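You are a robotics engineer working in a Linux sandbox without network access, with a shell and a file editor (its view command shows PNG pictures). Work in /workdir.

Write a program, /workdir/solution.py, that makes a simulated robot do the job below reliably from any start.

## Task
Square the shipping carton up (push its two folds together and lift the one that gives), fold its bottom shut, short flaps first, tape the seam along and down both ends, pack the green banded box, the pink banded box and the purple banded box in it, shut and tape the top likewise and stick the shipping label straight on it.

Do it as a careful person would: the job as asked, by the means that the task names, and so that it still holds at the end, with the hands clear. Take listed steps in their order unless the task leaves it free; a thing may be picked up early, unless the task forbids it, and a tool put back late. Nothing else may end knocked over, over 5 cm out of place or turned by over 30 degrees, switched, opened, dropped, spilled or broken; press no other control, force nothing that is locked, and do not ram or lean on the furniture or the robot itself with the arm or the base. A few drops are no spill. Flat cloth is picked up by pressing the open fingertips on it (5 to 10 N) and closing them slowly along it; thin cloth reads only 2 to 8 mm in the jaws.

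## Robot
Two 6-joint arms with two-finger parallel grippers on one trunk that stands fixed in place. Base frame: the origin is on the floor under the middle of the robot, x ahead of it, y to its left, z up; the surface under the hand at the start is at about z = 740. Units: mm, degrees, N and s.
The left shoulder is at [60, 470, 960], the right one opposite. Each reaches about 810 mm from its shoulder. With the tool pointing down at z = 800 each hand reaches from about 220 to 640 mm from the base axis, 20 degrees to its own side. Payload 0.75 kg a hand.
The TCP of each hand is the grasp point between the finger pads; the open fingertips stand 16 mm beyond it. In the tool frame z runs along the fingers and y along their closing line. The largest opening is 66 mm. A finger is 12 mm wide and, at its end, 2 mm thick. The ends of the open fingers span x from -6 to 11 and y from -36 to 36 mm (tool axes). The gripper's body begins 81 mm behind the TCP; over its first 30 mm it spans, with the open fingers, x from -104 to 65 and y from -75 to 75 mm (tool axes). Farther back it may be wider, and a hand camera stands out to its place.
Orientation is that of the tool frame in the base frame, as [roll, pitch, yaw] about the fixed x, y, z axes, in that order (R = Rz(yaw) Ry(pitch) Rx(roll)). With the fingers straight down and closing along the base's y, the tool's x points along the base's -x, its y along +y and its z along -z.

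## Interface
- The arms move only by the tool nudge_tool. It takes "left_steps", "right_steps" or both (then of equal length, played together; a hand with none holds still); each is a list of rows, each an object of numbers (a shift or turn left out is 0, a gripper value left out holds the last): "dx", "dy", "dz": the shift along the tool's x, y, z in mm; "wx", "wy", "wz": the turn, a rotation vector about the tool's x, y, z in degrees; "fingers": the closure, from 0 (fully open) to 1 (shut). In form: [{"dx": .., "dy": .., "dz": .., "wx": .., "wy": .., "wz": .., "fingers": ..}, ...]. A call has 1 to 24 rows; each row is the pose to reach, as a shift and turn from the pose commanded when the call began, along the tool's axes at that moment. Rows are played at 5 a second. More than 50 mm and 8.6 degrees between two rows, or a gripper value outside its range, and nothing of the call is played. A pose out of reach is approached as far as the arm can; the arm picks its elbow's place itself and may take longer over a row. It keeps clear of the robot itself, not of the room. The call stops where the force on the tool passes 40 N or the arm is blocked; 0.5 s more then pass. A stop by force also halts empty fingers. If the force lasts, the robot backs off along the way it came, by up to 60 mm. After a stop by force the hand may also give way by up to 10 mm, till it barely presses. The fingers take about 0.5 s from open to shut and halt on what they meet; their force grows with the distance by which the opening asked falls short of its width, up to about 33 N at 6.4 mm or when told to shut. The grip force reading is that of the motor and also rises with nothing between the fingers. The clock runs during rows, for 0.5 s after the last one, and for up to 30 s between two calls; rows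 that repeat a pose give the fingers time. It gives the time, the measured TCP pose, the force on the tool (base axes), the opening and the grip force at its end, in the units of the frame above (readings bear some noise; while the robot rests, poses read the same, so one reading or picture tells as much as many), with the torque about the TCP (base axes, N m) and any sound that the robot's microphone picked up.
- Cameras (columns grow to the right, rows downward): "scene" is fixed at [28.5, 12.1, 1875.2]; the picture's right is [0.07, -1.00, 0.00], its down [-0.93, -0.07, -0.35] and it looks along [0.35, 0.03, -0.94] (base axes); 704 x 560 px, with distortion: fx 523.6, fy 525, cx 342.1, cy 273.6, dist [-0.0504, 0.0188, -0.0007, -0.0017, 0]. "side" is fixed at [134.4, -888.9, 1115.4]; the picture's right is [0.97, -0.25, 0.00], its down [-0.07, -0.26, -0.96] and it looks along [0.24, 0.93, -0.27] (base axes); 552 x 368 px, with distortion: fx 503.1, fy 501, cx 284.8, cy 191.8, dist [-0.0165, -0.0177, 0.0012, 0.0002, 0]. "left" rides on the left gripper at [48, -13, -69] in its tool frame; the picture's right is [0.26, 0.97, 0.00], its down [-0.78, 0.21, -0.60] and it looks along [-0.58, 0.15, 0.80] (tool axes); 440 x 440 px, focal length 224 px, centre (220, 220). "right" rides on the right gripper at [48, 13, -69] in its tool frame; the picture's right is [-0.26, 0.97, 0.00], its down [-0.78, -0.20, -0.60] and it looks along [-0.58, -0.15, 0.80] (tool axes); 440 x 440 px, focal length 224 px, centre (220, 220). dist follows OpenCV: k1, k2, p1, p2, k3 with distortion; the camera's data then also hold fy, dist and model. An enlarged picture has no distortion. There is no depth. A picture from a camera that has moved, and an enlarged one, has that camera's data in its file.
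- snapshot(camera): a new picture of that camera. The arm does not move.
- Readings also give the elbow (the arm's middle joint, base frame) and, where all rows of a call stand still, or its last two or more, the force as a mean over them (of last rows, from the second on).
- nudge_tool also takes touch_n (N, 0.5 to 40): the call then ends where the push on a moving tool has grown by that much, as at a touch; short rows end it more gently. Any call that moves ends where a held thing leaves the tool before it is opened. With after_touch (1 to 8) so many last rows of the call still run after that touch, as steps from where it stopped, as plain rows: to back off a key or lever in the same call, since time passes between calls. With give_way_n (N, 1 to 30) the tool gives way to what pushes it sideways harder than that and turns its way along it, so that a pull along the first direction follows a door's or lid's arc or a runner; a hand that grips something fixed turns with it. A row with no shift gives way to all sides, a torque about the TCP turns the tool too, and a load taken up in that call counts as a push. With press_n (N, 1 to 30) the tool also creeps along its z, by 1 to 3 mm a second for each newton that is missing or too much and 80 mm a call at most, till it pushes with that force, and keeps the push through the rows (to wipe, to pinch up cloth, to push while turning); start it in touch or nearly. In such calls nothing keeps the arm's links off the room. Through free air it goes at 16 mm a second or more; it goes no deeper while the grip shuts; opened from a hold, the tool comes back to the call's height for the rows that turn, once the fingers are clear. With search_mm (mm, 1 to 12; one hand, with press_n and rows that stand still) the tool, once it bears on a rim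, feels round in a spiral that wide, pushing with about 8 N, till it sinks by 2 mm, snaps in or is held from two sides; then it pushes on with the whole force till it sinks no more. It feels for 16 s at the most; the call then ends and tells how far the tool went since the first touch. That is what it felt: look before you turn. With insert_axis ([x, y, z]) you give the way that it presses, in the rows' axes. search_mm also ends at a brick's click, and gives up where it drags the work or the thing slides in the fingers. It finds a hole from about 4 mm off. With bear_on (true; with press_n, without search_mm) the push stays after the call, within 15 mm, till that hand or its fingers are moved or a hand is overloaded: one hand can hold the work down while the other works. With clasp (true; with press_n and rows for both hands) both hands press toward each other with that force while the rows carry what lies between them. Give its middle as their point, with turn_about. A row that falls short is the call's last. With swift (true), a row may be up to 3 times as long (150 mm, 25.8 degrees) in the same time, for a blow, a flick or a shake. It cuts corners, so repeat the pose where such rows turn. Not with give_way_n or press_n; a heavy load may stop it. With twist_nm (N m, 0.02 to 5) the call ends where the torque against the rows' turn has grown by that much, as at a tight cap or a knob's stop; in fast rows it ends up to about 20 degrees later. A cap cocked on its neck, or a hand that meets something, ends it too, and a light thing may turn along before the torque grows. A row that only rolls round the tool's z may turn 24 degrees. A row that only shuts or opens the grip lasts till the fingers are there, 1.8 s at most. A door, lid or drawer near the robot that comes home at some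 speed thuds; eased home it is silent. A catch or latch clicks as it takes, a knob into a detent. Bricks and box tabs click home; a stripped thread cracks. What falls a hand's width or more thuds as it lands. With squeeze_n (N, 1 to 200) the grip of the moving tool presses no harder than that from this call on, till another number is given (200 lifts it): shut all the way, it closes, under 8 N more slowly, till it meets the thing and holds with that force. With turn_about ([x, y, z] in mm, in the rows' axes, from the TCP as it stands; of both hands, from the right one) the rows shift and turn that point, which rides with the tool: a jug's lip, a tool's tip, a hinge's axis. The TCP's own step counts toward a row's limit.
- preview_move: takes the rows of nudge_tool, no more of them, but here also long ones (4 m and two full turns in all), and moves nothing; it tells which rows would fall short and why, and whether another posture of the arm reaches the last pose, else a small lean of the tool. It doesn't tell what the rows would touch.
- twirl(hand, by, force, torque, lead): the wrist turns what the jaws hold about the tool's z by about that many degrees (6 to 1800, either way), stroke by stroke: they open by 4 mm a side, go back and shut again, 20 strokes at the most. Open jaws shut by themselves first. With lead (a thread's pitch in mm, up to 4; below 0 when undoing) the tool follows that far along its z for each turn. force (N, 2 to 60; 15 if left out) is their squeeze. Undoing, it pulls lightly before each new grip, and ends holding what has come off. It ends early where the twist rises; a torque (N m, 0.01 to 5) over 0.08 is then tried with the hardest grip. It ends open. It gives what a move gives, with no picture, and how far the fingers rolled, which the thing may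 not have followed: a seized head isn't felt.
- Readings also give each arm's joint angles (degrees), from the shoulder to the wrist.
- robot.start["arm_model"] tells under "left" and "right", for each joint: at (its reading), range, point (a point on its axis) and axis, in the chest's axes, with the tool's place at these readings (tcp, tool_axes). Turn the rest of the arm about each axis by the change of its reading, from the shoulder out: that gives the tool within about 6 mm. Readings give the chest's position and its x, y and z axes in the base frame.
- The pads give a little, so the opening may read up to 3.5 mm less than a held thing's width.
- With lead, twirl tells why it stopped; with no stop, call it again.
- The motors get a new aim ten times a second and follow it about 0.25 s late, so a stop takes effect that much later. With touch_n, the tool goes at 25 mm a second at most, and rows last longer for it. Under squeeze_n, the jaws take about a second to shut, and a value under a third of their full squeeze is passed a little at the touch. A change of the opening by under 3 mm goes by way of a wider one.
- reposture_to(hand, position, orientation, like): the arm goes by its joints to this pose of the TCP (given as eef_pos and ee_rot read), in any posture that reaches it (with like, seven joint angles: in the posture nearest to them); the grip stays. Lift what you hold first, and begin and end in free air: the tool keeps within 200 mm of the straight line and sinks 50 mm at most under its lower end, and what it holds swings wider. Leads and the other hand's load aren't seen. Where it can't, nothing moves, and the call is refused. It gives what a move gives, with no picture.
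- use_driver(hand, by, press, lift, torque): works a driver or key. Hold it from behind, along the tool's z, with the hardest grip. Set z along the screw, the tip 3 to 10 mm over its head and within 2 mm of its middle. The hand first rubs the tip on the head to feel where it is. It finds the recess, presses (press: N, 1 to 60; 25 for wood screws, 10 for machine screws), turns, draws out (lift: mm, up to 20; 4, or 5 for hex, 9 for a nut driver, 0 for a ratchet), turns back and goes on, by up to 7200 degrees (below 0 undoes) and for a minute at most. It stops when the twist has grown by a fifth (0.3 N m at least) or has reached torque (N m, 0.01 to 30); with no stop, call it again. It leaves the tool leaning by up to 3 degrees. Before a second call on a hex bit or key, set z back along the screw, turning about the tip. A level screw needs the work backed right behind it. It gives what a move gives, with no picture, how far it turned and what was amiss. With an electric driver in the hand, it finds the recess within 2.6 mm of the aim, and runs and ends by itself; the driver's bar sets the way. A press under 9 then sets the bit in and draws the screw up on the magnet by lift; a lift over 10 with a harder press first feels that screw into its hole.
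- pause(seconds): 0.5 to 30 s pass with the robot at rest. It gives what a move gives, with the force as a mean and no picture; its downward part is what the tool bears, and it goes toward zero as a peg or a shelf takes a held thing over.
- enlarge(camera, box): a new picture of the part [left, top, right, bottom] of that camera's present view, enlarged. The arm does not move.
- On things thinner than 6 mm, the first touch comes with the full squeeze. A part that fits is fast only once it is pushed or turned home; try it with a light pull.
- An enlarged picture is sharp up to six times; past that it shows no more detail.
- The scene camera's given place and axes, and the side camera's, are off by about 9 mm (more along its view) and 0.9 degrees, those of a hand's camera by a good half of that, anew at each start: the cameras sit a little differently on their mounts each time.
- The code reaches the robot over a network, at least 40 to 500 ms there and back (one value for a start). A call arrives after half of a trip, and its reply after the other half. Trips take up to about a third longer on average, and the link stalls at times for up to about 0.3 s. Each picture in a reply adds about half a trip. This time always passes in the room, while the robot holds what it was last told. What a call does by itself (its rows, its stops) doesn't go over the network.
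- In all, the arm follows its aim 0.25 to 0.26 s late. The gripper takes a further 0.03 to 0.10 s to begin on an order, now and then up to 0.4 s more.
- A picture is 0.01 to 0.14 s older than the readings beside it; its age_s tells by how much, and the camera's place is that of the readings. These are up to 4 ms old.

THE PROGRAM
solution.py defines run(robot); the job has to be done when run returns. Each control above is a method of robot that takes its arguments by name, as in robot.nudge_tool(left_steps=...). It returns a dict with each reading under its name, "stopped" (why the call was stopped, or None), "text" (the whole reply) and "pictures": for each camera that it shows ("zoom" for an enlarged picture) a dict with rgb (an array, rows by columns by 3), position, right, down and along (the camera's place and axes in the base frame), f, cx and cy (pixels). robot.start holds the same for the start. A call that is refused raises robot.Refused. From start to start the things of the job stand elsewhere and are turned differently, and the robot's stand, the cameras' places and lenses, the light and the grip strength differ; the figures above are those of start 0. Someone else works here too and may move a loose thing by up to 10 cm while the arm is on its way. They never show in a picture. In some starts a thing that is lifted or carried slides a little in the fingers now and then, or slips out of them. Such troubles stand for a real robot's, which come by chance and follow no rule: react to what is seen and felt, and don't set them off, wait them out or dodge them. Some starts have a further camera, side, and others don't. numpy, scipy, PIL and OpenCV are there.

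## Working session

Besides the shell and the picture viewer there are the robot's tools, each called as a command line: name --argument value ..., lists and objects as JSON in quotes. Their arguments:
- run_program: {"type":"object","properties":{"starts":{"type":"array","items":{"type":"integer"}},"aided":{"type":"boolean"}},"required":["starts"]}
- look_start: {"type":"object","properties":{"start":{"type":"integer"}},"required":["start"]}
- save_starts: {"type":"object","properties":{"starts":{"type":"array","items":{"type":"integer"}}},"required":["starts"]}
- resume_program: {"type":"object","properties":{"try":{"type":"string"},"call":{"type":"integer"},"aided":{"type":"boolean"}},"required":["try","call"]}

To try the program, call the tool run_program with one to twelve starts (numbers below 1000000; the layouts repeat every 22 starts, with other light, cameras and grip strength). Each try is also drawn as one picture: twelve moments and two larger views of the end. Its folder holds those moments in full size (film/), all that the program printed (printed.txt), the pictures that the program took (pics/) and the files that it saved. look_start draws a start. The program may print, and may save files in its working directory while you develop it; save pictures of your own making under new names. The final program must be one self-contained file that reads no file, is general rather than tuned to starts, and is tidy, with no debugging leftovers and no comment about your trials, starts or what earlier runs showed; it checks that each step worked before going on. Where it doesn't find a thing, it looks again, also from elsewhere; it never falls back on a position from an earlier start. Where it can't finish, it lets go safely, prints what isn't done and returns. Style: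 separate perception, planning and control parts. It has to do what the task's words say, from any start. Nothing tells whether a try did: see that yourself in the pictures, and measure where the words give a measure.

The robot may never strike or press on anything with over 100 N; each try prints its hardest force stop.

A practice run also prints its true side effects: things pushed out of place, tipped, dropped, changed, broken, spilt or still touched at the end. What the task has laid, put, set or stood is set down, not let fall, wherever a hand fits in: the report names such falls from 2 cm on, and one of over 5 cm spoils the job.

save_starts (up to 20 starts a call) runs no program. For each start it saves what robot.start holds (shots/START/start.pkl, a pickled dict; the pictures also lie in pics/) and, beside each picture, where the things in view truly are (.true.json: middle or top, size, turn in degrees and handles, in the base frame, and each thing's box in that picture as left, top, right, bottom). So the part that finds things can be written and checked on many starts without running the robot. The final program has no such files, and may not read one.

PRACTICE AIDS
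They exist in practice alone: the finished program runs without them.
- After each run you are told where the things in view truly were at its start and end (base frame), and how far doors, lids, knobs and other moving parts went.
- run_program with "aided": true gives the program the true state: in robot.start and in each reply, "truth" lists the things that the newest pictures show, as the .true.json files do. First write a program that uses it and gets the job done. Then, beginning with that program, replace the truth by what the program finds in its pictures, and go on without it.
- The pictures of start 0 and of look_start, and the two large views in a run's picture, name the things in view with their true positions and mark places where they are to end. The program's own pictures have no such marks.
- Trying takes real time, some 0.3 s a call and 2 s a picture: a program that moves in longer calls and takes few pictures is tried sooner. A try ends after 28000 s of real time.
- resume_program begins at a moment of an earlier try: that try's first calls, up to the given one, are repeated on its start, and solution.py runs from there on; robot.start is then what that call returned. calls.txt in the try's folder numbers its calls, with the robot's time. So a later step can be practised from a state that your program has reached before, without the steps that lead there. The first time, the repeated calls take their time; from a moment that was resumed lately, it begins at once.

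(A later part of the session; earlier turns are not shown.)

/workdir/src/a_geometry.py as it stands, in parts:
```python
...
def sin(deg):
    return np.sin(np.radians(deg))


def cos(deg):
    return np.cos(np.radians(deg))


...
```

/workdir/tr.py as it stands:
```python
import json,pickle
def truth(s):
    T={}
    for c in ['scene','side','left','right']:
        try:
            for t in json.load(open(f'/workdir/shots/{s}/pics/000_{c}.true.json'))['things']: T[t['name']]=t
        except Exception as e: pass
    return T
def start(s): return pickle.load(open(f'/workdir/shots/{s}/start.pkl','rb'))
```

```bash
cd /workdir && ls && ls runs && grep '>>' runs/011_start14/log.txt | head -100
```

```text
exp
mk.sh
mm.py
mont.py
pics
runs
shots
solution.py
src
start0
tmp
tr.py
003_start8
004_start8
005_start9
006_start14
007_start14
008_start14
008_start9
009_start14
010_start14
011_start14
>> 68 68 744 10 d 413.0 [-3.2 15.3 12. ] [ 0.7 -6.1 -6.7]
>> 68 68 755 10 d 412.8 [-2.3 15.4  9.7] [-0.5 -6.1 -8.6]
>> 68 68 755 18 d 412.8 [ 0.2 19.8  5.7] [  2.8 -15.6  -7.8]
>> 68 68 755 26 d 412.5 [2.2 0.4 0.1] [1.2 0.6 0.6]
#14 >>    carton [381.0, 142.0, 746.0] -90.0 2 baB=0 leB=0 riB=-0 baT=0 frT=0 leT=0 riT=-0 baW=178 leW=2 riW=2
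>> 60 76 744 10 d 413.3 [-5.4 13.1  7.2] [-1.8 -8.4 -7. ]
>> 60 76 755 10 d 413.1 [-6.6 15.  11.7] [-1.1 -8.  -8.2]
>> 60 76 755 18 d 413.0 [-2.  21.7  7.8] [  5.3 -14.4  -4. ]
>> 60 76 755 26 d 413.2 [-3.5 32.4  9.8] [  0.4 -29.1  -0.9]
>> 60 76 790 18 d 413.0 [2.1 0.  0. ] [ 2.6  2.1 -0.1]
#27 >>    carton [381.0, 145.0, 742.0] -90.0 0 baB=0 leB=-0 riB=-0 baT=0 frT=0 leT=0 riT=0 baW=178 leW=2 riW=2
>> 88 76 744 10 d 414.1 [-6.2 13.3  6.2] [ -2.5 -11.6  -5.1]
>> 88 76 755 10 d 414.1 [-4.9 13.2  6.5] [-0.1 -8.2 -8.7]
>> 88 76 755 18 d 413.6 [-10.   25.2   6.8] [  3.8 -18.5  -3.2]
>> 88 76 755 26 d 414.3 [-3.3 31.8  9.1] [  0.7 -28.4  -6.4]
>> 88 76 790 18 d 413.7 [-1.6 18.1  4.4] [ -0.8 -18.9  -7.3]
>> 88 76 790 26 d 414.0 [-0.4 29.   5.3] [ -2.2 -30.2  -5.3]
>> 88 76 840 18 d 413.4 [ 1.9 18.8  2.9] [ -0.8 -20.2  -3.5]
>> 88 76 840 26 d 413.9 [-6.8 34.2  0.5] [  5.2 -26.9   3.6]
#43 >>    carton [386.0, 148.0, 771.0] -90.0 14 baB=0 frB=0 leB=-0 riB=-0 baT=0 frT=0 leT=0 riT=0 baW=178 leW=2 riW=2
>> 60 60 744 10 d 413.6 [-6.  15.6 12.6] [ 0.3 -7.3 -3.6]
>> 60 60 755 10 d 413.2 [-5.  15.2 13.5] [ 8.2 -0.7 -9.2]
>> 60 60 755 18 d 413.4 [-8.7 23.7  9.6] [ 10.  -10.3  -8. ]
>> 60 60 755 26 d 412.7 [-3.  29.   6.5] [  7.3 -21.8  -5.6]
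>> 60 60 790 18 d 412.3 [1.1 0.4 1.8] [1.  1.4 0.8]
#56 >>    carton [385.0, 149.0, 742.0] -89.0 0 baB=0 frB=0 leB=-0 riB=-0 baT=0 frT=0 leT=0 riT=0 baW=178 leW=2 riW=2
>> 88 60 744 10 d 414.0 [-8.5 13.8  4.3] [ -4.4 -13.1  -1.1]
>> 88 60 755 10 d 413.9 [-7.3 13.4  4.7] [ 7.6 -4.8 -8.2]
>> 88 60 755 18 d 413.8 [-9.8 26.1  9.5] [  7.1 -14.3  -8. ]
>> 88 60 755 26 d 414.1 [-2.9 27.4  7.8] [ -0.8 -28.5  -3.8]
>> 88 60 790 18 d 410.4 [-3.4 19.4  6.8] [ -1.2 -17.3  -4.9]
>> 88 60 790 26 d 409.9 [-5.8 30.   8.1] [ -4.5 -29.3   0.2]
>> 88 60 840 18 d 392.3 [-4.8 16.5  1.6] [ -0.5 -12.   -1.7]
#71 >>    carton [386.0, 136.0, 742.0] -90.0 0 baB=0 frB=0 leB=-0 riB=-0 baT=0 frT=0 leT=0 riT=0 baW=141 leW=39 riW=39
```

```bash
cd /workdir && cat src/a_geometry.py src/d_motion.py exp/dbg.py exp/e5.py mk.sh
```

```text
import numpy as np
import cv2
from scipy.ndimage import gaussian_filter, map_coordinates
from scipy.optimize import least_squares
from scipy.spatial.transform import Rotation

# ---------------------------------------------------------------------------
# Geometry and kinematics (mm, degrees, base frame)
# ---------------------------------------------------------------------------
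HANDS = ("left", "right")
X, Y, Z = np.eye(3)
TABLE = 740.0
TIP = 16.0                      # the fingertips beyond the TCP
UPPER_ARM = np.array([60.0, 0.0, 300.0])
FOREARM, WRIST = 300.0, 200.0
SHOULDER = {"left": np.array([60.0, 470.0, 960.0]), "right": np.array([60.0, -470.0, 960.0])}
MIRROR = {"left": -1.0, "right": 1.0}
JOINT_LOW = np.array([-175.0, -104.0, 2.0, -175.0, -105.0, -175.0])
JOINT_HIGH = np.array([175.0, 70.0, 178.0, 175.0, 126.0, 175.0])
FLANGE = np.array([[0.0, 0.0, 1.0], [0.0, 1.0, 0.0], [-1.0, 0.0, 0.0]])


class Trouble(Exception):
    """A step of the job could not be done."""


def vec(*values):
    return np.array(values, float)


def unit(v):
    return np.asarray(v, float) / np.linalg.norm(v)


def sin(deg):
    return np.sin(np.radians(deg))


def cos(deg):
    return np.cos(np.radians(deg))


def heading(v):
    return np.degrees(np.arctan2(v[1], v[0]))


def wrap(deg, period=360.0):
    return (deg + period / 2) % period - period / 2


def rot_x(deg):
    c, s = cos(deg), sin(deg)
    return np.array([[1, 0, 0], [0, c, -s], [0, s, c]])


def rot_y(deg):
    c, s = cos(deg), sin(deg)
    return np.array([[c, 0, s], [0, 1, 0], [-s, 0, c]])


def rot_z(deg):
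    c, s = cos(deg), sin(deg)
    return np.array([[c, -s, 0], [s, c, 0], [0, 0, 1]])


def from_rotvec(deg):
    return cv2.Rodrigues(np.radians(np.asarray(deg, float)))[0]


def to_rotvec(R):
    return Rotation.from_matrix(R).as_rotvec(degrees=True)


def aim(azimuth, down, roll=0.0):
    """Tool axes with the fingers toward an azimuth and so far below level; at roll 0 they close level."""
    return rot_z(azimuth) @ rot_y(90 + down) @ rot_z(roll)


class Pose:
    """A place and three axes."""

    def __init__(self, p=(0, 0, 0), R=None):
        self.p = np.array(p, float)
        self.R = np.eye(3) if R is None else np.array(R, float)

    def __matmul__(self, other):
        if isinstance(other, Pose):
            return Pose(self.p + self.R @ other.p, self.R @ other.R)
        return self.p + np.asarray(other, float) @ self.R.T

    def inverse(self):
        return Pose(-self.R.T @ self.p, self.R.T)

    def shifted(self, d):
        return Pose(self.p + np.asarray(d, float), self.R)

    def turned(self, R, about):
        return Pose(np.asarray(about) + R @ (self.p - about), R @ self.R)

    def toward(self, other, t):
        return Pose(self.p + (other.p - self.p) * t, self.R @ from_rotvec(to_rotvec(self.R.T @ other.R) * t))

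    def gap(self, other):
        return np.linalg.norm(other.p - self.p), np.linalg.norm(to_rotvec(self.R.T @ other.R))


def tip_at(point, R, across=0.0):
    """The TCP pose that puts the fingertips (or the point `across` mm along the tool's y) on a point."""
    return Pose(np.asarray(point, float) - R @ vec(0, across, TIP), R)


def arm_points(hand, q):
    """The elbow, the wrist's centre and the tool's axes."""
    s = MIRROR[hand]
    upper = rot_z(s * q[0]) @ rot_y(q[1])
    fore = upper @ rot_y(q[2] - 90)
    elbow = SHOULDER[hand] + upper @ UPPER_ARM
    return elbow, elbow + fore[:, 0] * FOREARM, fore @ rot_x(s * q[3]) @ rot_y(q[4]) @ rot_x(s * q[5]) @ FLANGE


def forward(hand, q):
    _, wrist, R = arm_points(hand, q)
    return Pose(wrist + WRIST * R[:, 2], R)


def inverse(hand, pose, near=None):
    """The joint angles for a TCP pose, in the posture nearest to `near`; None beyond the arm's length."""
    w = pose.p - WRIST * pose.R[:, 2] - SHOULDER[hand]
    flat, reach, upper = np.hypot(w[0], w[1]), np.linalg.norm(w), np.linalg.norm(UPPER_ARM)
    c = (reach ** 2 + upper ** 2 - FOREARM ** 2) / (2 * reach * upper)
    if abs(c) > 1:
        return None
    rise = np.degrees(np.arctan2(w[2], flat) + np.arccos(c))
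    slope = heading((flat - upper * cos(rise), w[2] - upper * sin(rise)))
    lean = 90 - rise - heading((UPPER_ARM[2], UPPER_ARM[0]))
    M = (rot_z(heading(w)) @ rot_y(-slope)).T @ pose.R @ FLANGE.T
    s = MIRROR[hand]
    q = vec(s * heading(w), lean, 90 - slope - lean, s * heading((-M[2, 0], M[1, 0])),
            np.degrees(np.arccos(np.clip(M[0, 0], -1, 1))), s * heading((M[0, 2], M[0, 1])))
    if near is None:
        return q
    flipped = q * vec(1, 1, 1, 1, -1, 1) + vec(0, 0, 0, 180, 0, 180)
    options = [near + wrap(c - near) for c in (q, flipped)]
    return min(options, key=lambda c: np.abs(c - near).sum())


def jacobian(hand, q, point):
    """How a point that rides with the tool moves (mm) for one radian at each joint."""
    s = MIRROR[hand]
    elbow, wrist, R = arm_points(hand, q)
    level, along = rot_z(s * q[0]) @ Y, (wrist - elbow) / FOREARM
    bend = from_rotvec(along * s * q[3]) @ level
    joints = ((s * Z, SHOULDER[hand]), (level, SHOULDER[hand]), (level, elbow),
              (s * along, wrist), (bend, wrist), (s * R[:, 2], wrist))
    return np.array([np.cross(axis, point - origin) for axis, origin in joints]).T


def joint_margin(q):
    return -180.0 if q is None else min((q - JOINT_LOW).min(), (JOINT_HIGH - q).min())


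# ---------------------------------------------------------------------------
# Control: moving the arms
# ---------------------------------------------------------------------------
STIFFNESS = vec(68.0, 265.0, 260.0, 40.0, 60.0, 10.4)     # N m a radian, from the waist to the wrist


class Stop:
    """A waypoint: a pose, a finger closure, and a push (N) that the point `at` (tool frame) is to exert there."""

    def __init__(self, pose, fingers=None, push=(0, 0, 0), at=(0, 0, TIP)):
        self.pose, self.fingers, self.push, self.at = pose, fingers, np.array(push, float), np.array(at, float)

    def toward(self, other, t):
        return Stop(self.pose.toward(other.pose, t), other.fingers, self.push + (other.push - self.push) * t, other.at)


class Arm:
    """One arm: where it is told to be, where it is, and what its joints' offsets and friction are."""

    def __init__(self, name, reply):
        self.name = name
        self.offset = np.zeros(6)                                   # true angles less read angles
        self.drag = np.c_[np.zeros(6), [0.15, 0.55, 0.45, 0.25, 0.3, 0.25]]   # droop and friction band
        self.drag_cov = np.tile(np.diag([0.3, 0.03]), (6, 1, 1))
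        self.way = np.zeros(6)
        self.read(reply)
        self.resync()

    def read(self, reply):
        rpy = reply[self.name + "_ee_rot"]
        self.reading = Pose(reply[self.name + "_eef_pos"], rot_z(rpy[2]) @ rot_y(rpy[1]) @ rot_x(rpy[0]))
        angles = np.delete(np.array(reply[self.name + "_joint angles"], float), 2)
        finer = inverse(self.name, self.reading, angles)
        self.angles = finer if finer is not None and np.abs(finer - angles).max() < 0.5 else angles
        self.force = np.array(reply[self.name + "_ft_force"], float)
        self.width = reply[self.name + "_gripper_width"]

    def resync(self):
        self.command, self.command_angles = self.reading, self.angles
        self.aim, self.goal_angles = Stop(self.pose), self.angles + self.offset

    @property
    def goal(self):
        return self.aim.pose

    @property
    def pose(self):
        return forward(self.name, self.angles + self.offset)

    @property
    def tip(self):
        return self.pose @ vec(0, 0, TIP)

    def commands(self, stops, free):
        """For each stop the (goal angles, way, command angles) that make up for offsets, friction and give."""
        out, way = [], self.way.copy()
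        last = self.angles + self.offset if free else self.goal_angles
        near = self.goal_angles
        for stop in stops:
            pose = stop.pose
            near = inverse(self.name, pose, near)
            if joint_margin(None if near is None else near - self.offset) < 1.0:
                raise Trouble("the %s arm cannot reach %s" % (self.name, np.round(pose.p)))
            moves = np.abs(near - last) > 0.06
            way = np.where(moves, np.sign(near - last), way)
            last = np.where(moves, near, last)
            give = np.degrees(stop.push @ jacobian(self.name, near, pose @ stop.at) / 1000 / STIFFNESS)
            out.append((near, way, near - self.offset - self.drag[:, 0] + way * self.drag[:, 1] + give))
        return out

    def learn(self, before):
        """After a move through free air, refine the droop and friction of the joints that moved."""
        error = self.angles - self.command_angles
        for j in np.flatnonzero((np.abs(self.angles - before) > 0.15) & (np.abs(error) < 2.5)):
            H = vec(1, -self.way[j])
            P = self.drag_cov[j] + np.diag([0.02, 0.0005])
            gain = P @ H / (H @ P @ H + 0.03)
            self.drag[j] += gain * (error[j] - H @ self.drag[j])
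            self.drag_cov[j] = P - np.outer(gain, H @ P)
        self.drag[:, 1] = np.clip(self.drag[:, 1], 0.0, 1.0)


class Motion:
    """Plays paths of true poses. A waypoint is a Pose or a Stop."""

    ROWS = 24

    def __init__(self, robot):
        self.robot = robot
        self.reply = robot.start
        self.arms = {h: Arm(h, robot.start) for h in HANDS}
        self.left, self.right = self.arms["left"], self.arms["right"]

    def take(self, reply):
        self.reply = reply
        for arm in self.arms.values():
            arm.read(reply)
        return reply

    def spread(self, paths, step, turn):
        """Cut the waypoints of one or both hands into rows that are played together."""
        rows = {h: [] for h in paths}
        at = {h: self.arms[h].aim for h in paths}
        for points in zip(*paths.values()):
            points = {h: w if isinstance(w, Stop) else Stop(w) for h, w in zip(paths, points)}
            gaps = np.array([at[h].pose.gap(w.pose) + (np.linalg.norm(w.push - at[h].push),) for h, w in points.items()])
            n = max(1, int(np.ceil((gaps / (step, turn, 2.0)).max() - 1e-6)))
            for h, stop in points.items():
                rows[h] += [at[h].toward(stop, (k + 1) / n) for k in range(n)]
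                at[h] = stop
        return rows

    def move(self, left=None, right=None, step=30.0, turn=6.0, free=True, **options):
        """Follow the waypoints; `free` tells that nothing is touched. False where the robot stopped early."""
        paths = {h: w if isinstance(w, list) else [w] for h, w in zip(HANDS, (left, right)) if w is not None}
        rows = self.spread(paths, step, turn)
        for h in rows:
            self.arms[h].commands(rows[h], free)
        count = len(next(iter(rows.values())))
        for first in range(0, count, self.ROWS):
            if not self.play({h: r[first:first + self.ROWS] for h, r in rows.items()}, free, options):
                return False
        return True

    def play(self, rows, free, options):
        plans, steps = {}, {}
        for h, hand_rows in rows.items():
            arm = self.arms[h]
            plans[h] = arm.commands(hand_rows, free)
            steps[h + "_steps"], previous = [], arm.command
            for (_, _, angles), stop in zip(plans[h], hand_rows):
                target = forward(h, angles)
                excess = max(np.array(previous.gap(target)) / (49.0, 8.4))
                previous = previous.toward(target, 1 / excess) if excess > 1 else target
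                change = arm.command.inverse() @ previous
                row = dict(zip(("dx", "dy", "dz", "wx", "wy", "wz"), map(float, np.r_[change.p, to_rotvec(change.R)])))
                if stop.fingers is not None:
                    row["fingers"] = float(stop.fingers)
                steps[h + "_steps"].append(row)
            plans[h] = plans[h][-1] + (previous, arm.angles)
        reply = self.take(self.robot.nudge_tool(**steps, **options))
        halted = bool(reply["stopped"])
        for h, (goal_angles, way, angles, command, before) in plans.items():
            arm = self.arms[h]
            arm.aim, arm.goal_angles, arm.way = rows[h][-1], goal_angles, way
            arm.command, arm.command_angles = command, angles
            if halted or h + " hand out of reach" in reply["text"]:
                arm.resync()
            elif free:
                arm.learn(before)
        return not halted

    def settle(self, hands, within=1.2, tries=3):
        """In free air, correct the hands till their tips are that close to where they were sent."""
        for _ in range(tries):
            off = {h: [self.arms[h].goal] * 2 for h in hands
                   if np.linalg.norm(self.arms[h].goal @ vec(0, 0, TIP) - self.arms[h].tip) > within}
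            if not off:
                return
            self.move(**off)

    def grip(self, hand, closure, rows=3, **options):
        """Move only the fingers."""
        self.take(self.robot.nudge_tool(**{hand + "_steps": [{"fingers": float(closure)}] * rows}, **options))
        if self.reply["stopped"]:
            self.arms[hand].resync()
        return self.arms[hand].width


# ---- debugging aids (never in the final program)
import pickle, json, time
np.set_printoptions(precision=1, suppress=True, linewidth=250)
_L = []
def log(*a):
    if not _L: _L.append(open('log.txt', 'w', buffering=1))
    print(*a, file=_L[0])
class Spy:
    def __init__(s, robot):
        s.r = robot; s.start = robot.start; s.Refused = robot.Refused; s.T = {}; s.fresh = set(); s.n = 0
        s.cams = dict(robot.start.get('pictures', {})); s.note(robot.start)
    def note(s, r):
        for x in r.get('truth') or []:
            n = x['name'].replace('shipping ', '').replace('carton ', ''); s.T[n] = x; s.fresh.add(n)
        for k, c in r.get('pictures', {}).items(): s.cams[k] = c
        return r
    def __getattr__(s, k):
        f = getattr(s.r, k)
        def g(**kw):
            s.n += 1
            return s.note(f(**kw))
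        return g
    def zoom(s, cam, P, r):
        c = s.cams[cam]; d = np.array(P) - c['position']; z = d @ c['along']
        u = [c['cx'] + c['f'] * (d @ c['right']) / z, c['cy'] + c['f'] * (d @ c['down']) / z]; h, w = c['rgb'].shape[:2]
        r = r * c['f'] / z
        box = [int(np.clip(x, 0, m)) for x, m in zip([u[0] - r, u[1] - r * h / w, u[0] + r, u[1] + r * h / w], [w, h, w, h])]
        return s.enlarge(camera=cam, box=box)
    def state(s, tag=''):
        T = s.T; c = T.get('carton', {}) if 'carton' in s.fresh else {}
        log('#%d' % s.n, tag, '   carton', c.get('centre'), c.get('yaw'), c.get('tilt'), ' '.join('%s=%.0f' % (k[:2] + k.split()[1][0].upper(), v['now']) for k, v in sorted(T.items(), key=lambda kv: kv[0].split()[1:2] + [kv[0]]) if 'now' in v and k in s.fresh)); s.fresh = set()
_play = Motion.play
def play(self, rows, free, options):
    want = {h: rows[h][-1].pose for h in rows}
    ok = _play(self, rows, free, options)
    for h in rows:
        a = self.arms[h]; t = want[h] @ vec(0, 0, TIP)
        log('  #%d t%.0f %s tip' % (self.robot.n, self.reply['time'], h[0]), *t.round().astype(int), 'err', *(a.tip - t).round(1), 'r%.1f' % a.pose.gap(want[h])[1], 'F', *a.force.round().astype(int), 'w%.1f' % a.width, 'q', *a.angles.round().astype(int))
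    if ok:
        with open('stiff.jsonl', 'a') as f:
            for h in rows:
                a = self.arms[h]; f.write(json.dumps([h, list(a.command_angles), list(a.angles), list(a.force), self.reply[h + '_wrist_torque']]) + '\n')
    extra = [l[:170] for l in self.reply['text'].split('\n') if not l.startswith(('time', 'left_', 'right_', 'chest', 'right joints', 'left joints', 'truth', 'stops so far'))]
    if extra: log('     !!', extra)
    return ok
Motion.play = play
def begin(robot, calib=None):
    r = Spy(robot); m = Motion(r)
    calib = calib or {'left': [-0.07, -0.29, 0.3, 0.55, -0.63, -3.13], 'right': [0.66, -0.35, 0.72, -1.58, -2.26, -1.81]}
    for h in HANDS: m.arms[h].offset = np.array(calib[h]); m.arms[h].resync()
    return r, m
def frame(r):
    r.zoom('scene',[378,50,750],300); c=r.T['carton']
    return Pose([c['centre'][0],c['centre'][1],0],rot_z(c['yaw']+90))
def run(robot):
    r,m=begin(robot)
    x=378
    RL=aim(-90,80); RR=aim(90,88)
    m.move(left=Stop(tip_at([x,300,950],RL),0),right=Stop(tip_at([x,-190,950],RR),0))
    m.move(left=tip_at([x,290,800],RL),right=tip_at([x,-187,770],RR))
    m.move(right=tip_at([x,-187,745],RR),step=8)
    m.move(right=tip_at([x,-152,745],RR),step=6)
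    m.move(right=tip_at([x,-165,790],RR))
    for dl,dr in ((68,68),(60,76),(88,76),(60,60),(88,60)):
        C=frame(r); r.state((dl,dr))
        L=lambda v,z,P=0: Stop(C@tip_at([0,v,z],aim(-90,dl)),push=C.R@vec(0,-P,0))
        R=lambda v,z,P=0: Stop(C@tip_at([0,v,z],aim(90,dr)),push=C.R@vec(0,P,P*(746-z)/409+(z>750)))
        m.move(left=L(140,765),right=R(-303,765))
        m.move(left=L(140,743),right=R(-303,743),step=5)
        m.move(left=L(128,742.5,3),right=R(-293,743,3),step=4,free=False)
        done=False
        for z,P in ((744,10),(755,10),(755,18),(755,26),(790,18),(790,26),(840,18),(840,26)):
            ok=m.move(left=L(128,742.5,P),right=R(128-np.sqrt(421**2-(z-743)**2),z,P),step=6,free=False)
            d=np.linalg.norm(m.left.tip-m.right.tip); log('>>',dl,dr,z,P,'d %.1f'%d,m.left.force,m.right.force)
            if d<400 or not ok: break
        r.zoom('side',[x,50,800],300); r.state('>>')
        m.move(right=R(-290,748,3),left=L(128,742.5,3),step=6,free=False)
        m.move(left=L(140,745),right=R(-303,748),step=6)
        m.move(left=L(140,790),right=R(-303,790))
#!/bin/bash
cd /workdir; cat src/[a-y]_*.py exp/dbg.py exp/$1.py > solution.py; python3 -c "import ast;ast.parse(open('solution.py').read())"
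```

View /workdir/start0/pics/000_scene.png

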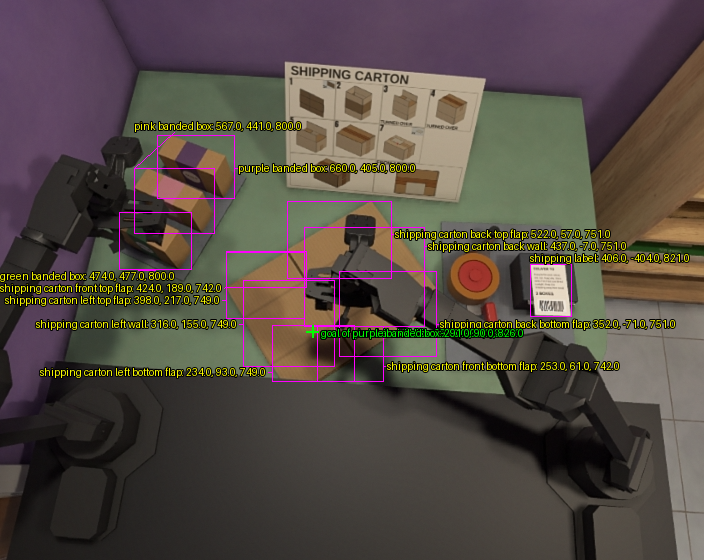

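```bash
cd /workdir && ls runs/011_start14 runs/011_start14/pics pics tmp | head -80; sed -n '/>> 88 60 744/,$p' runs/011_start14/log.txt | cut -c1-220; python3 -c "
from tr import *
for x in truth(14): print(x)
"
```

```text
pics:

runs/011_start14:
calls.txt
film
film.png
log.txt
pics
printed.txt
solution.py
stiff.jsonl

runs/011_start14/pics:
000_left.json
000_left.png
000_right.json
000_right.png
000_scene.json
000_scene.png
000_side.json
000_side.png
007_zoom.json
007_zoom.png
017_zoom.json
017_zoom.png
022_zoom.json
022_zoom.png
033_zoom.json
033_zoom.png
037_zoom.json
037_zoom.png
053_zoom.json
053_zoom.png
058_zoom.json
058_zoom.png
069_zoom.json
069_zoom.png
073_zoom.json
073_zoom.png
087_zoom.json
087_zoom.png

tmp:
008_start14.pkl
008_start9.pkl
m0.png
m12.png
m18.png
m6.png
v.png
>> 88 60 744 10 d 414.0 [-8.5 13.8  4.3] [ -4.4 -13.1  -1.1]
  #65 t85 l tip 383 277 742 err 1.5 -5.5 2.0 r0.7 F -7 13 5 w66.0 q 31 28 115 3 37 -59
  #65 t85 r tip 390 -144 755 err -1.6 1.4 -3.1 r1.0 F 8 -5 -8 w66.2 q 33 34 108 55 34 -100
>> 88 60 755 10 d 413.9 [-7.3 13.4  4.7] [ 7.6 -4.8 -8.2]
  #66 t87 l tip 383 277 742 err 2.5 -6.0 1.7 r1.0 F -10 26 10 w66.0 q 30 28 115 3 36 -59
  #66 t87 r tip 390 -144 755 err -2.6 1.1 -2.7 r1.3 F 7 -14 -8 w66.2 q 33 34 108 55 34 -99
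>> 88 60 755 18 d 413.8 [-9.8 26.1  9.5] [  7.1 -14.3  -8. ]
  #67 t88 l tip 383 277 742 err 3.3 -5.8 1.9 r1.1 F -3 27 8 w66.0 q 30 28 115 3 36 -59
  #67 t88 r tip 390 -144 755 err -2.8 0.9 -2.0 r1.5 F -1 -28 -4 w66.2 q 33 34 109 55 35 -100
>> 88 60 755 26 d 414.1 [-2.9 27.4  7.8] [ -0.8 -28.5  -3.8]
  #68 t90 l tip 383 277 742 err 3.9 -6.2 2.0 r1.2 F -3 19 7 w66.0 q 30 28 115 3 36 -59
  #68 t90 r tip 390 -141 790 err -0.1 4.3 0.3 r1.3 F -1 -17 -5 w66.2 q 33 29 108 50 37 -93
>> 88 60 790 18 d 410.4 [-3.4 19.4  6.8] [ -1.2 -17.3  -4.9]
  #69 t92 l tip 383 277 742 err 4.2 -6.5 1.9 r1.2 F -6 30 8 w66.0 q 30 28 114 3 36 -59
  #69 t92 r tip 390 -141 790 err 0.1 4.8 2.6 r1.3 F -4 -29 0 w66.1 q 33 28 108 50 38 -93
>> 88 60 790 26 d 409.9 [-5.8 30.   8.1] [ -4.5 -29.3   0.2]
  #70 t94 l tip 383 277 742 err 1.4 -15.9 1.9 r2.0 F -5 16 2 w66.0 q 31 28 114 4 36 -59
  #70 t94 r tip 390 -133 840 err -3.9 14.9 6.5 r2.2 F 0 -12 -2 w66.2 q 35 23 105 44 42 -82
>> 88 60 840 18 d 392.3 [-4.8 16.5  1.6] [ -0.5 -12.   -1.7]
#71 >>    carton [386.0, 136.0, 742.0] -90.0 0 baB=0 frB=0 leB=-0 riB=-0 baT=0 frT=0 leT=0 riT=0 baW=141 leW=39 riW=39
  #72 t98 l tip 383 277 742 err 5.0 -4.3 1.7 r1.0 F 2 2 5 w66.0 q 30 28 114 2 36 -59
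  #72 t98 r tip 390 -141 748 err 0.7 -0.7 -0.5 r0.4 F -2 -5 7 w66.2 q 33 35 108 56 34 -101
  #73 t100 l tip 383 289 745 err 2.2 -0.0 -0.3 r0.2 F 8 -4 -6 w66.0 q 28 27 116 3 36 -60
  #73 t100 r tip 390 -154 748 err -1.0 -0.6 -2.2 r0.6 F 9 6 -8 w66.2 q 31 34 110 56 34 -103
  #74 t101 l tip 383 289 790 err 0.9 1.1 -0.4 r0.2 F 0 0 -7 w66.0 q 28 20 116 2 44 -60
  #74 t101 r tip 390 -154 790 err 2.1 0.8 -1.8 r0.6 F 1 1 -8 w66.2 q 31 28 110 50 37 -96
shipping carton
green banded box
shipping carton inside
pink banded box
purple banded box
shipping label
shipping carton back bottom flap
shipping carton back wall
shipping carton right bottom flap
shipping carton front bottom flap
goods board
shipping carton left bottom flap
shipping carton right wall
shipping carton left wall
shipping carton back top flap
shipping carton front top flap
```

```bash
cd /workdir && cat tr.py && python3 -c "
from tr import *
import numpy as np
for s in range(22):
    T=truth(s)
    g=T.get('tape gun'); 
    B=[T[k] for k in T if 'banded' in k and not k.startswith('goal')]
    pts=[]
    for b in B:
        a=np.radians(b['yaw']);u=np.array([np.cos(a),np.sin(a)]);v=np.array([-u[1],u[0]]);c=np.array(b['centre'][:2])
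        pts+= [c+i*u*b['size'][0]/2+j*v*b['size'][1]/2 for i in (-1,1) for j in (-1,1)]
    pts=np.array(pts); k=pts[:,1].argmin()
    print(s,T['shipping carton']['centre'][:2],T['shipping carton']['yaw'],'gun',g and (g['centre'][:2],g['yaw']),'box near',pts[k].round(),'x',pts[:,0].min().round(),pts[:,0].max().round(),'yaw',[b['yaw'] for b in B][:1], [ (k,T[k]['centre'],T[k]['yaw']) for k in T if 'board' in k and 'goods' not in k])
"; cat runs/011_start14/printed.txt | tail -30 | cut -c1-260
```

```text
import json,pickle
def truth(s):
    T={}
    for c in ['scene','side','left','right']:
        try:
            for t in json.load(open(f'/workdir/shots/{s}/pics/000_{c}.true.json'))['things']: T[t['name']]=t
        except Exception as e: pass
    return T
def start(s): return pickle.load(open(f'/workdir/shots/{s}/start.pkl','rb'))
0 [338.0, 125.0] -53.0 gun None box near [663. 327.] x 420.0 710.0 yaw [-113.0] []
1 [478.0, 113.0] -90.0 gun None box near [604. 337.] x 352.0 637.0 yaw [-107.0] []
2 [350.0, 129.0] -85.0 gun None box near [446. 300.] x 306.0 509.0 yaw [-16.0] [('tape gun board', [424.0, -330.0, 743.0], -96.0)]
3 [418.0, 101.0] -97.0 gun None box near [371. 290.] x 328.0 613.0 yaw [103.0] []
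4 [349.0, 123.0] -84.0 gun None box near [560. 357.] x 322.0 610.0 yaw [70.0] []
5 [441.0, 99.0] -87.0 gun None box near [402. 312.] x 341.0 635.0 yaw [-65.0] []
6 [469.0, 134.0] -87.0 gun None box near [380. 331.] x 298.0 592.0 yaw [-56.0] []Traceback (most recent call last):
  File "<string>", line 13, in <module>
    print(s,T['shipping carton']['centre'][:2],T['shipping carton']['yaw'],'gun',g and (g['centre'][:2],g['yaw']),'box near',pts[k].round(),'x',pts[:,0].min().round(),pts[:,0].max().round(),'yaw',[b['yaw'] for b in B][:1], [ (k,T[k]['centre'],T[k]['yaw']) for k in T if 'board' in k and 'goods' not in k])
            ~^^^^^^^^^^^^^^^^^^^
KeyError: 'shipping carton'
```

```bash
cd /workdir && python3 -c "
from tr import *
import numpy as np
for s in range(22):
    T=truth(s)
    B=[T[k] for k in T if 'banded' in k and not k.startswith('goal')]
    pts=[]
    for b in B:
        a=np.radians(b['yaw']);u=np.array([np.cos(a),np.sin(a)]);v=np.array([-u[1],u[0]]);c=np.array(b['centre'][:2])
        pts+= [c+i*u*b['size'][0]/2+j*v*b['size'][1]/2 for i in (-1,1) for j in (-1,1)]
    pts=np.array(pts); k=pts[:,1].argmin()
    c=T.get('shipping carton',{})
    print(s,c.get('centre'),c.get('yaw'),'| box near',pts[k].round(),'x',pts[:,0].min().round(),pts[:,0].max().round(),'yaw',[b['yaw'] for b in B][:1], [ (k[:14],T[k]['centre'],T[k]['yaw']) for k in T if ('gun' in k or 'tape' in k)])
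"; cat runs/011_start14/calls.txt | head -5|cut -c1-200
```

```text
0 [338.0, 125.0, 742.0] -53.0 | box near [663. 327.] x 420.0 710.0 yaw [-113.0] []
1 [478.0, 113.0, 742.0] -90.0 | box near [604. 337.] x 352.0 637.0 yaw [-107.0] [('red tape gun', [511.0, -275.0, 775.0], 5.0)]
2 [350.0, 129.0, 742.0] -85.0 | box near [446. 300.] x 306.0 509.0 yaw [-16.0] [('tape gun board', [424.0, -330.0, 743.0], -96.0), ('red tape gun', [416.0, -256.0, 775.0], -1.0)]
3 [418.0, 101.0, 742.0] -97.0 | box near [371. 290.] x 328.0 613.0 yaw [103.0] [('red tape gun', [413.0, -260.0, 775.0], -2.0)]
4 [349.0, 123.0, 742.0] -84.0 | box near [560. 357.] x 322.0 610.0 yaw [70.0] []
5 [441.0, 99.0, 742.0] -87.0 | box near [402. 312.] x 341.0 635.0 yaw [-65.0] [('red tape gun', [393.0, -263.0, 775.0], 7.0)]
6 [469.0, 134.0, 742.0] -87.0 | box near [380. 331.] x 298.0 592.0 yaw [-56.0] [('red tape gun', [445.0, -257.0, 775.0], 5.0)]
7 None None | box near [634. 308.] x 490.0 672.0 yaw [-10.0] []
8 [378.0, 106.0, 742.0] -77.0 | box near [406. 295.] x 262.0 450.0 yaw [168.0] [('tape gun board', [416.0, -339.0, 743.0], -91.0), ('red tape gun', [400.0, -267.0, 775.0], 4.0)]
9 [378.0, 113.0, 742.0] -90.0 | box near [505. 302.] x 360.0 528.0 yaw [173.0] []
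10 None None | box near [403. 344.] x 344.0 635.0 yaw [110.0] [('red tape gun', [378.0, -266.0, 775.0], 18.0)]
11 [438.0, 74.0, 742.0] -87.0 | box near [576. 310.] x 360.0 655.0 yaw [57.0] []
12 [444.0, 110.0, 742.0] -97.0 | box near [482. 296.] x 354.0 607.0 yaw [-153.0] [('red tape gun', [418.0, -280.0, 775.0], 4.0)]
13 None None | box near [467. 306.] x 340.0 595.0 yaw [147.0] [('red tape gun', [403.0, -260.0, 775.0], -1.0)]
14 [378.0, 113.0, 742.0] -90.0 | box near [533. 372.] x 285.0 556.0 yaw [81.0] []
15 [378.0, 113.0, 742.0] -90.0 | box near [551. 272.] x 409.0 604.0 yaw [-14.0] []
16 [441.0, 123.0, 742.0] -87.0 | box near [439. 344.] x 382.0 672.0 yaw [109.0] []
17 [361.0, 95.0, 742.0] -85.0 | box near [443. 268.] x 397.0 586.0 yaw [-172.0] []
18 [370.0, 98.0, 742.0] -74.0 | box near [679. 293.] x 420.0 694.0 yaw [-100.0] [('red tape gun', [409.0, -279.0, 775.0], 5.0)]
19 [378.0, 113.0, 742.0] -90.0 | box near [580. 309.] x 448.0 684.0 yaw [-25.0] [('red tape gun', [411.0, -275.0, 775.0], 5.0)]
20 [412.0, 102.0, 742.0] -80.0 | box near [585. 279.] x 334.0 603.0 yaw [83.0] [('red tape gun', [397.0, -268.0, 775.0], 19.0)]
21 None None | box near [444. 341.] x 383.0 675.0 yaw [111.0] [('red tape gun', [413.0, -263.0, 775.0], 3.0)]
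1 3.7 s nudge_tool
2 5.8 s nudge_tool
3 7.2 s nudge_tool
4 9.0 s nudge_tool
5 10.0 s nudge_tool
```

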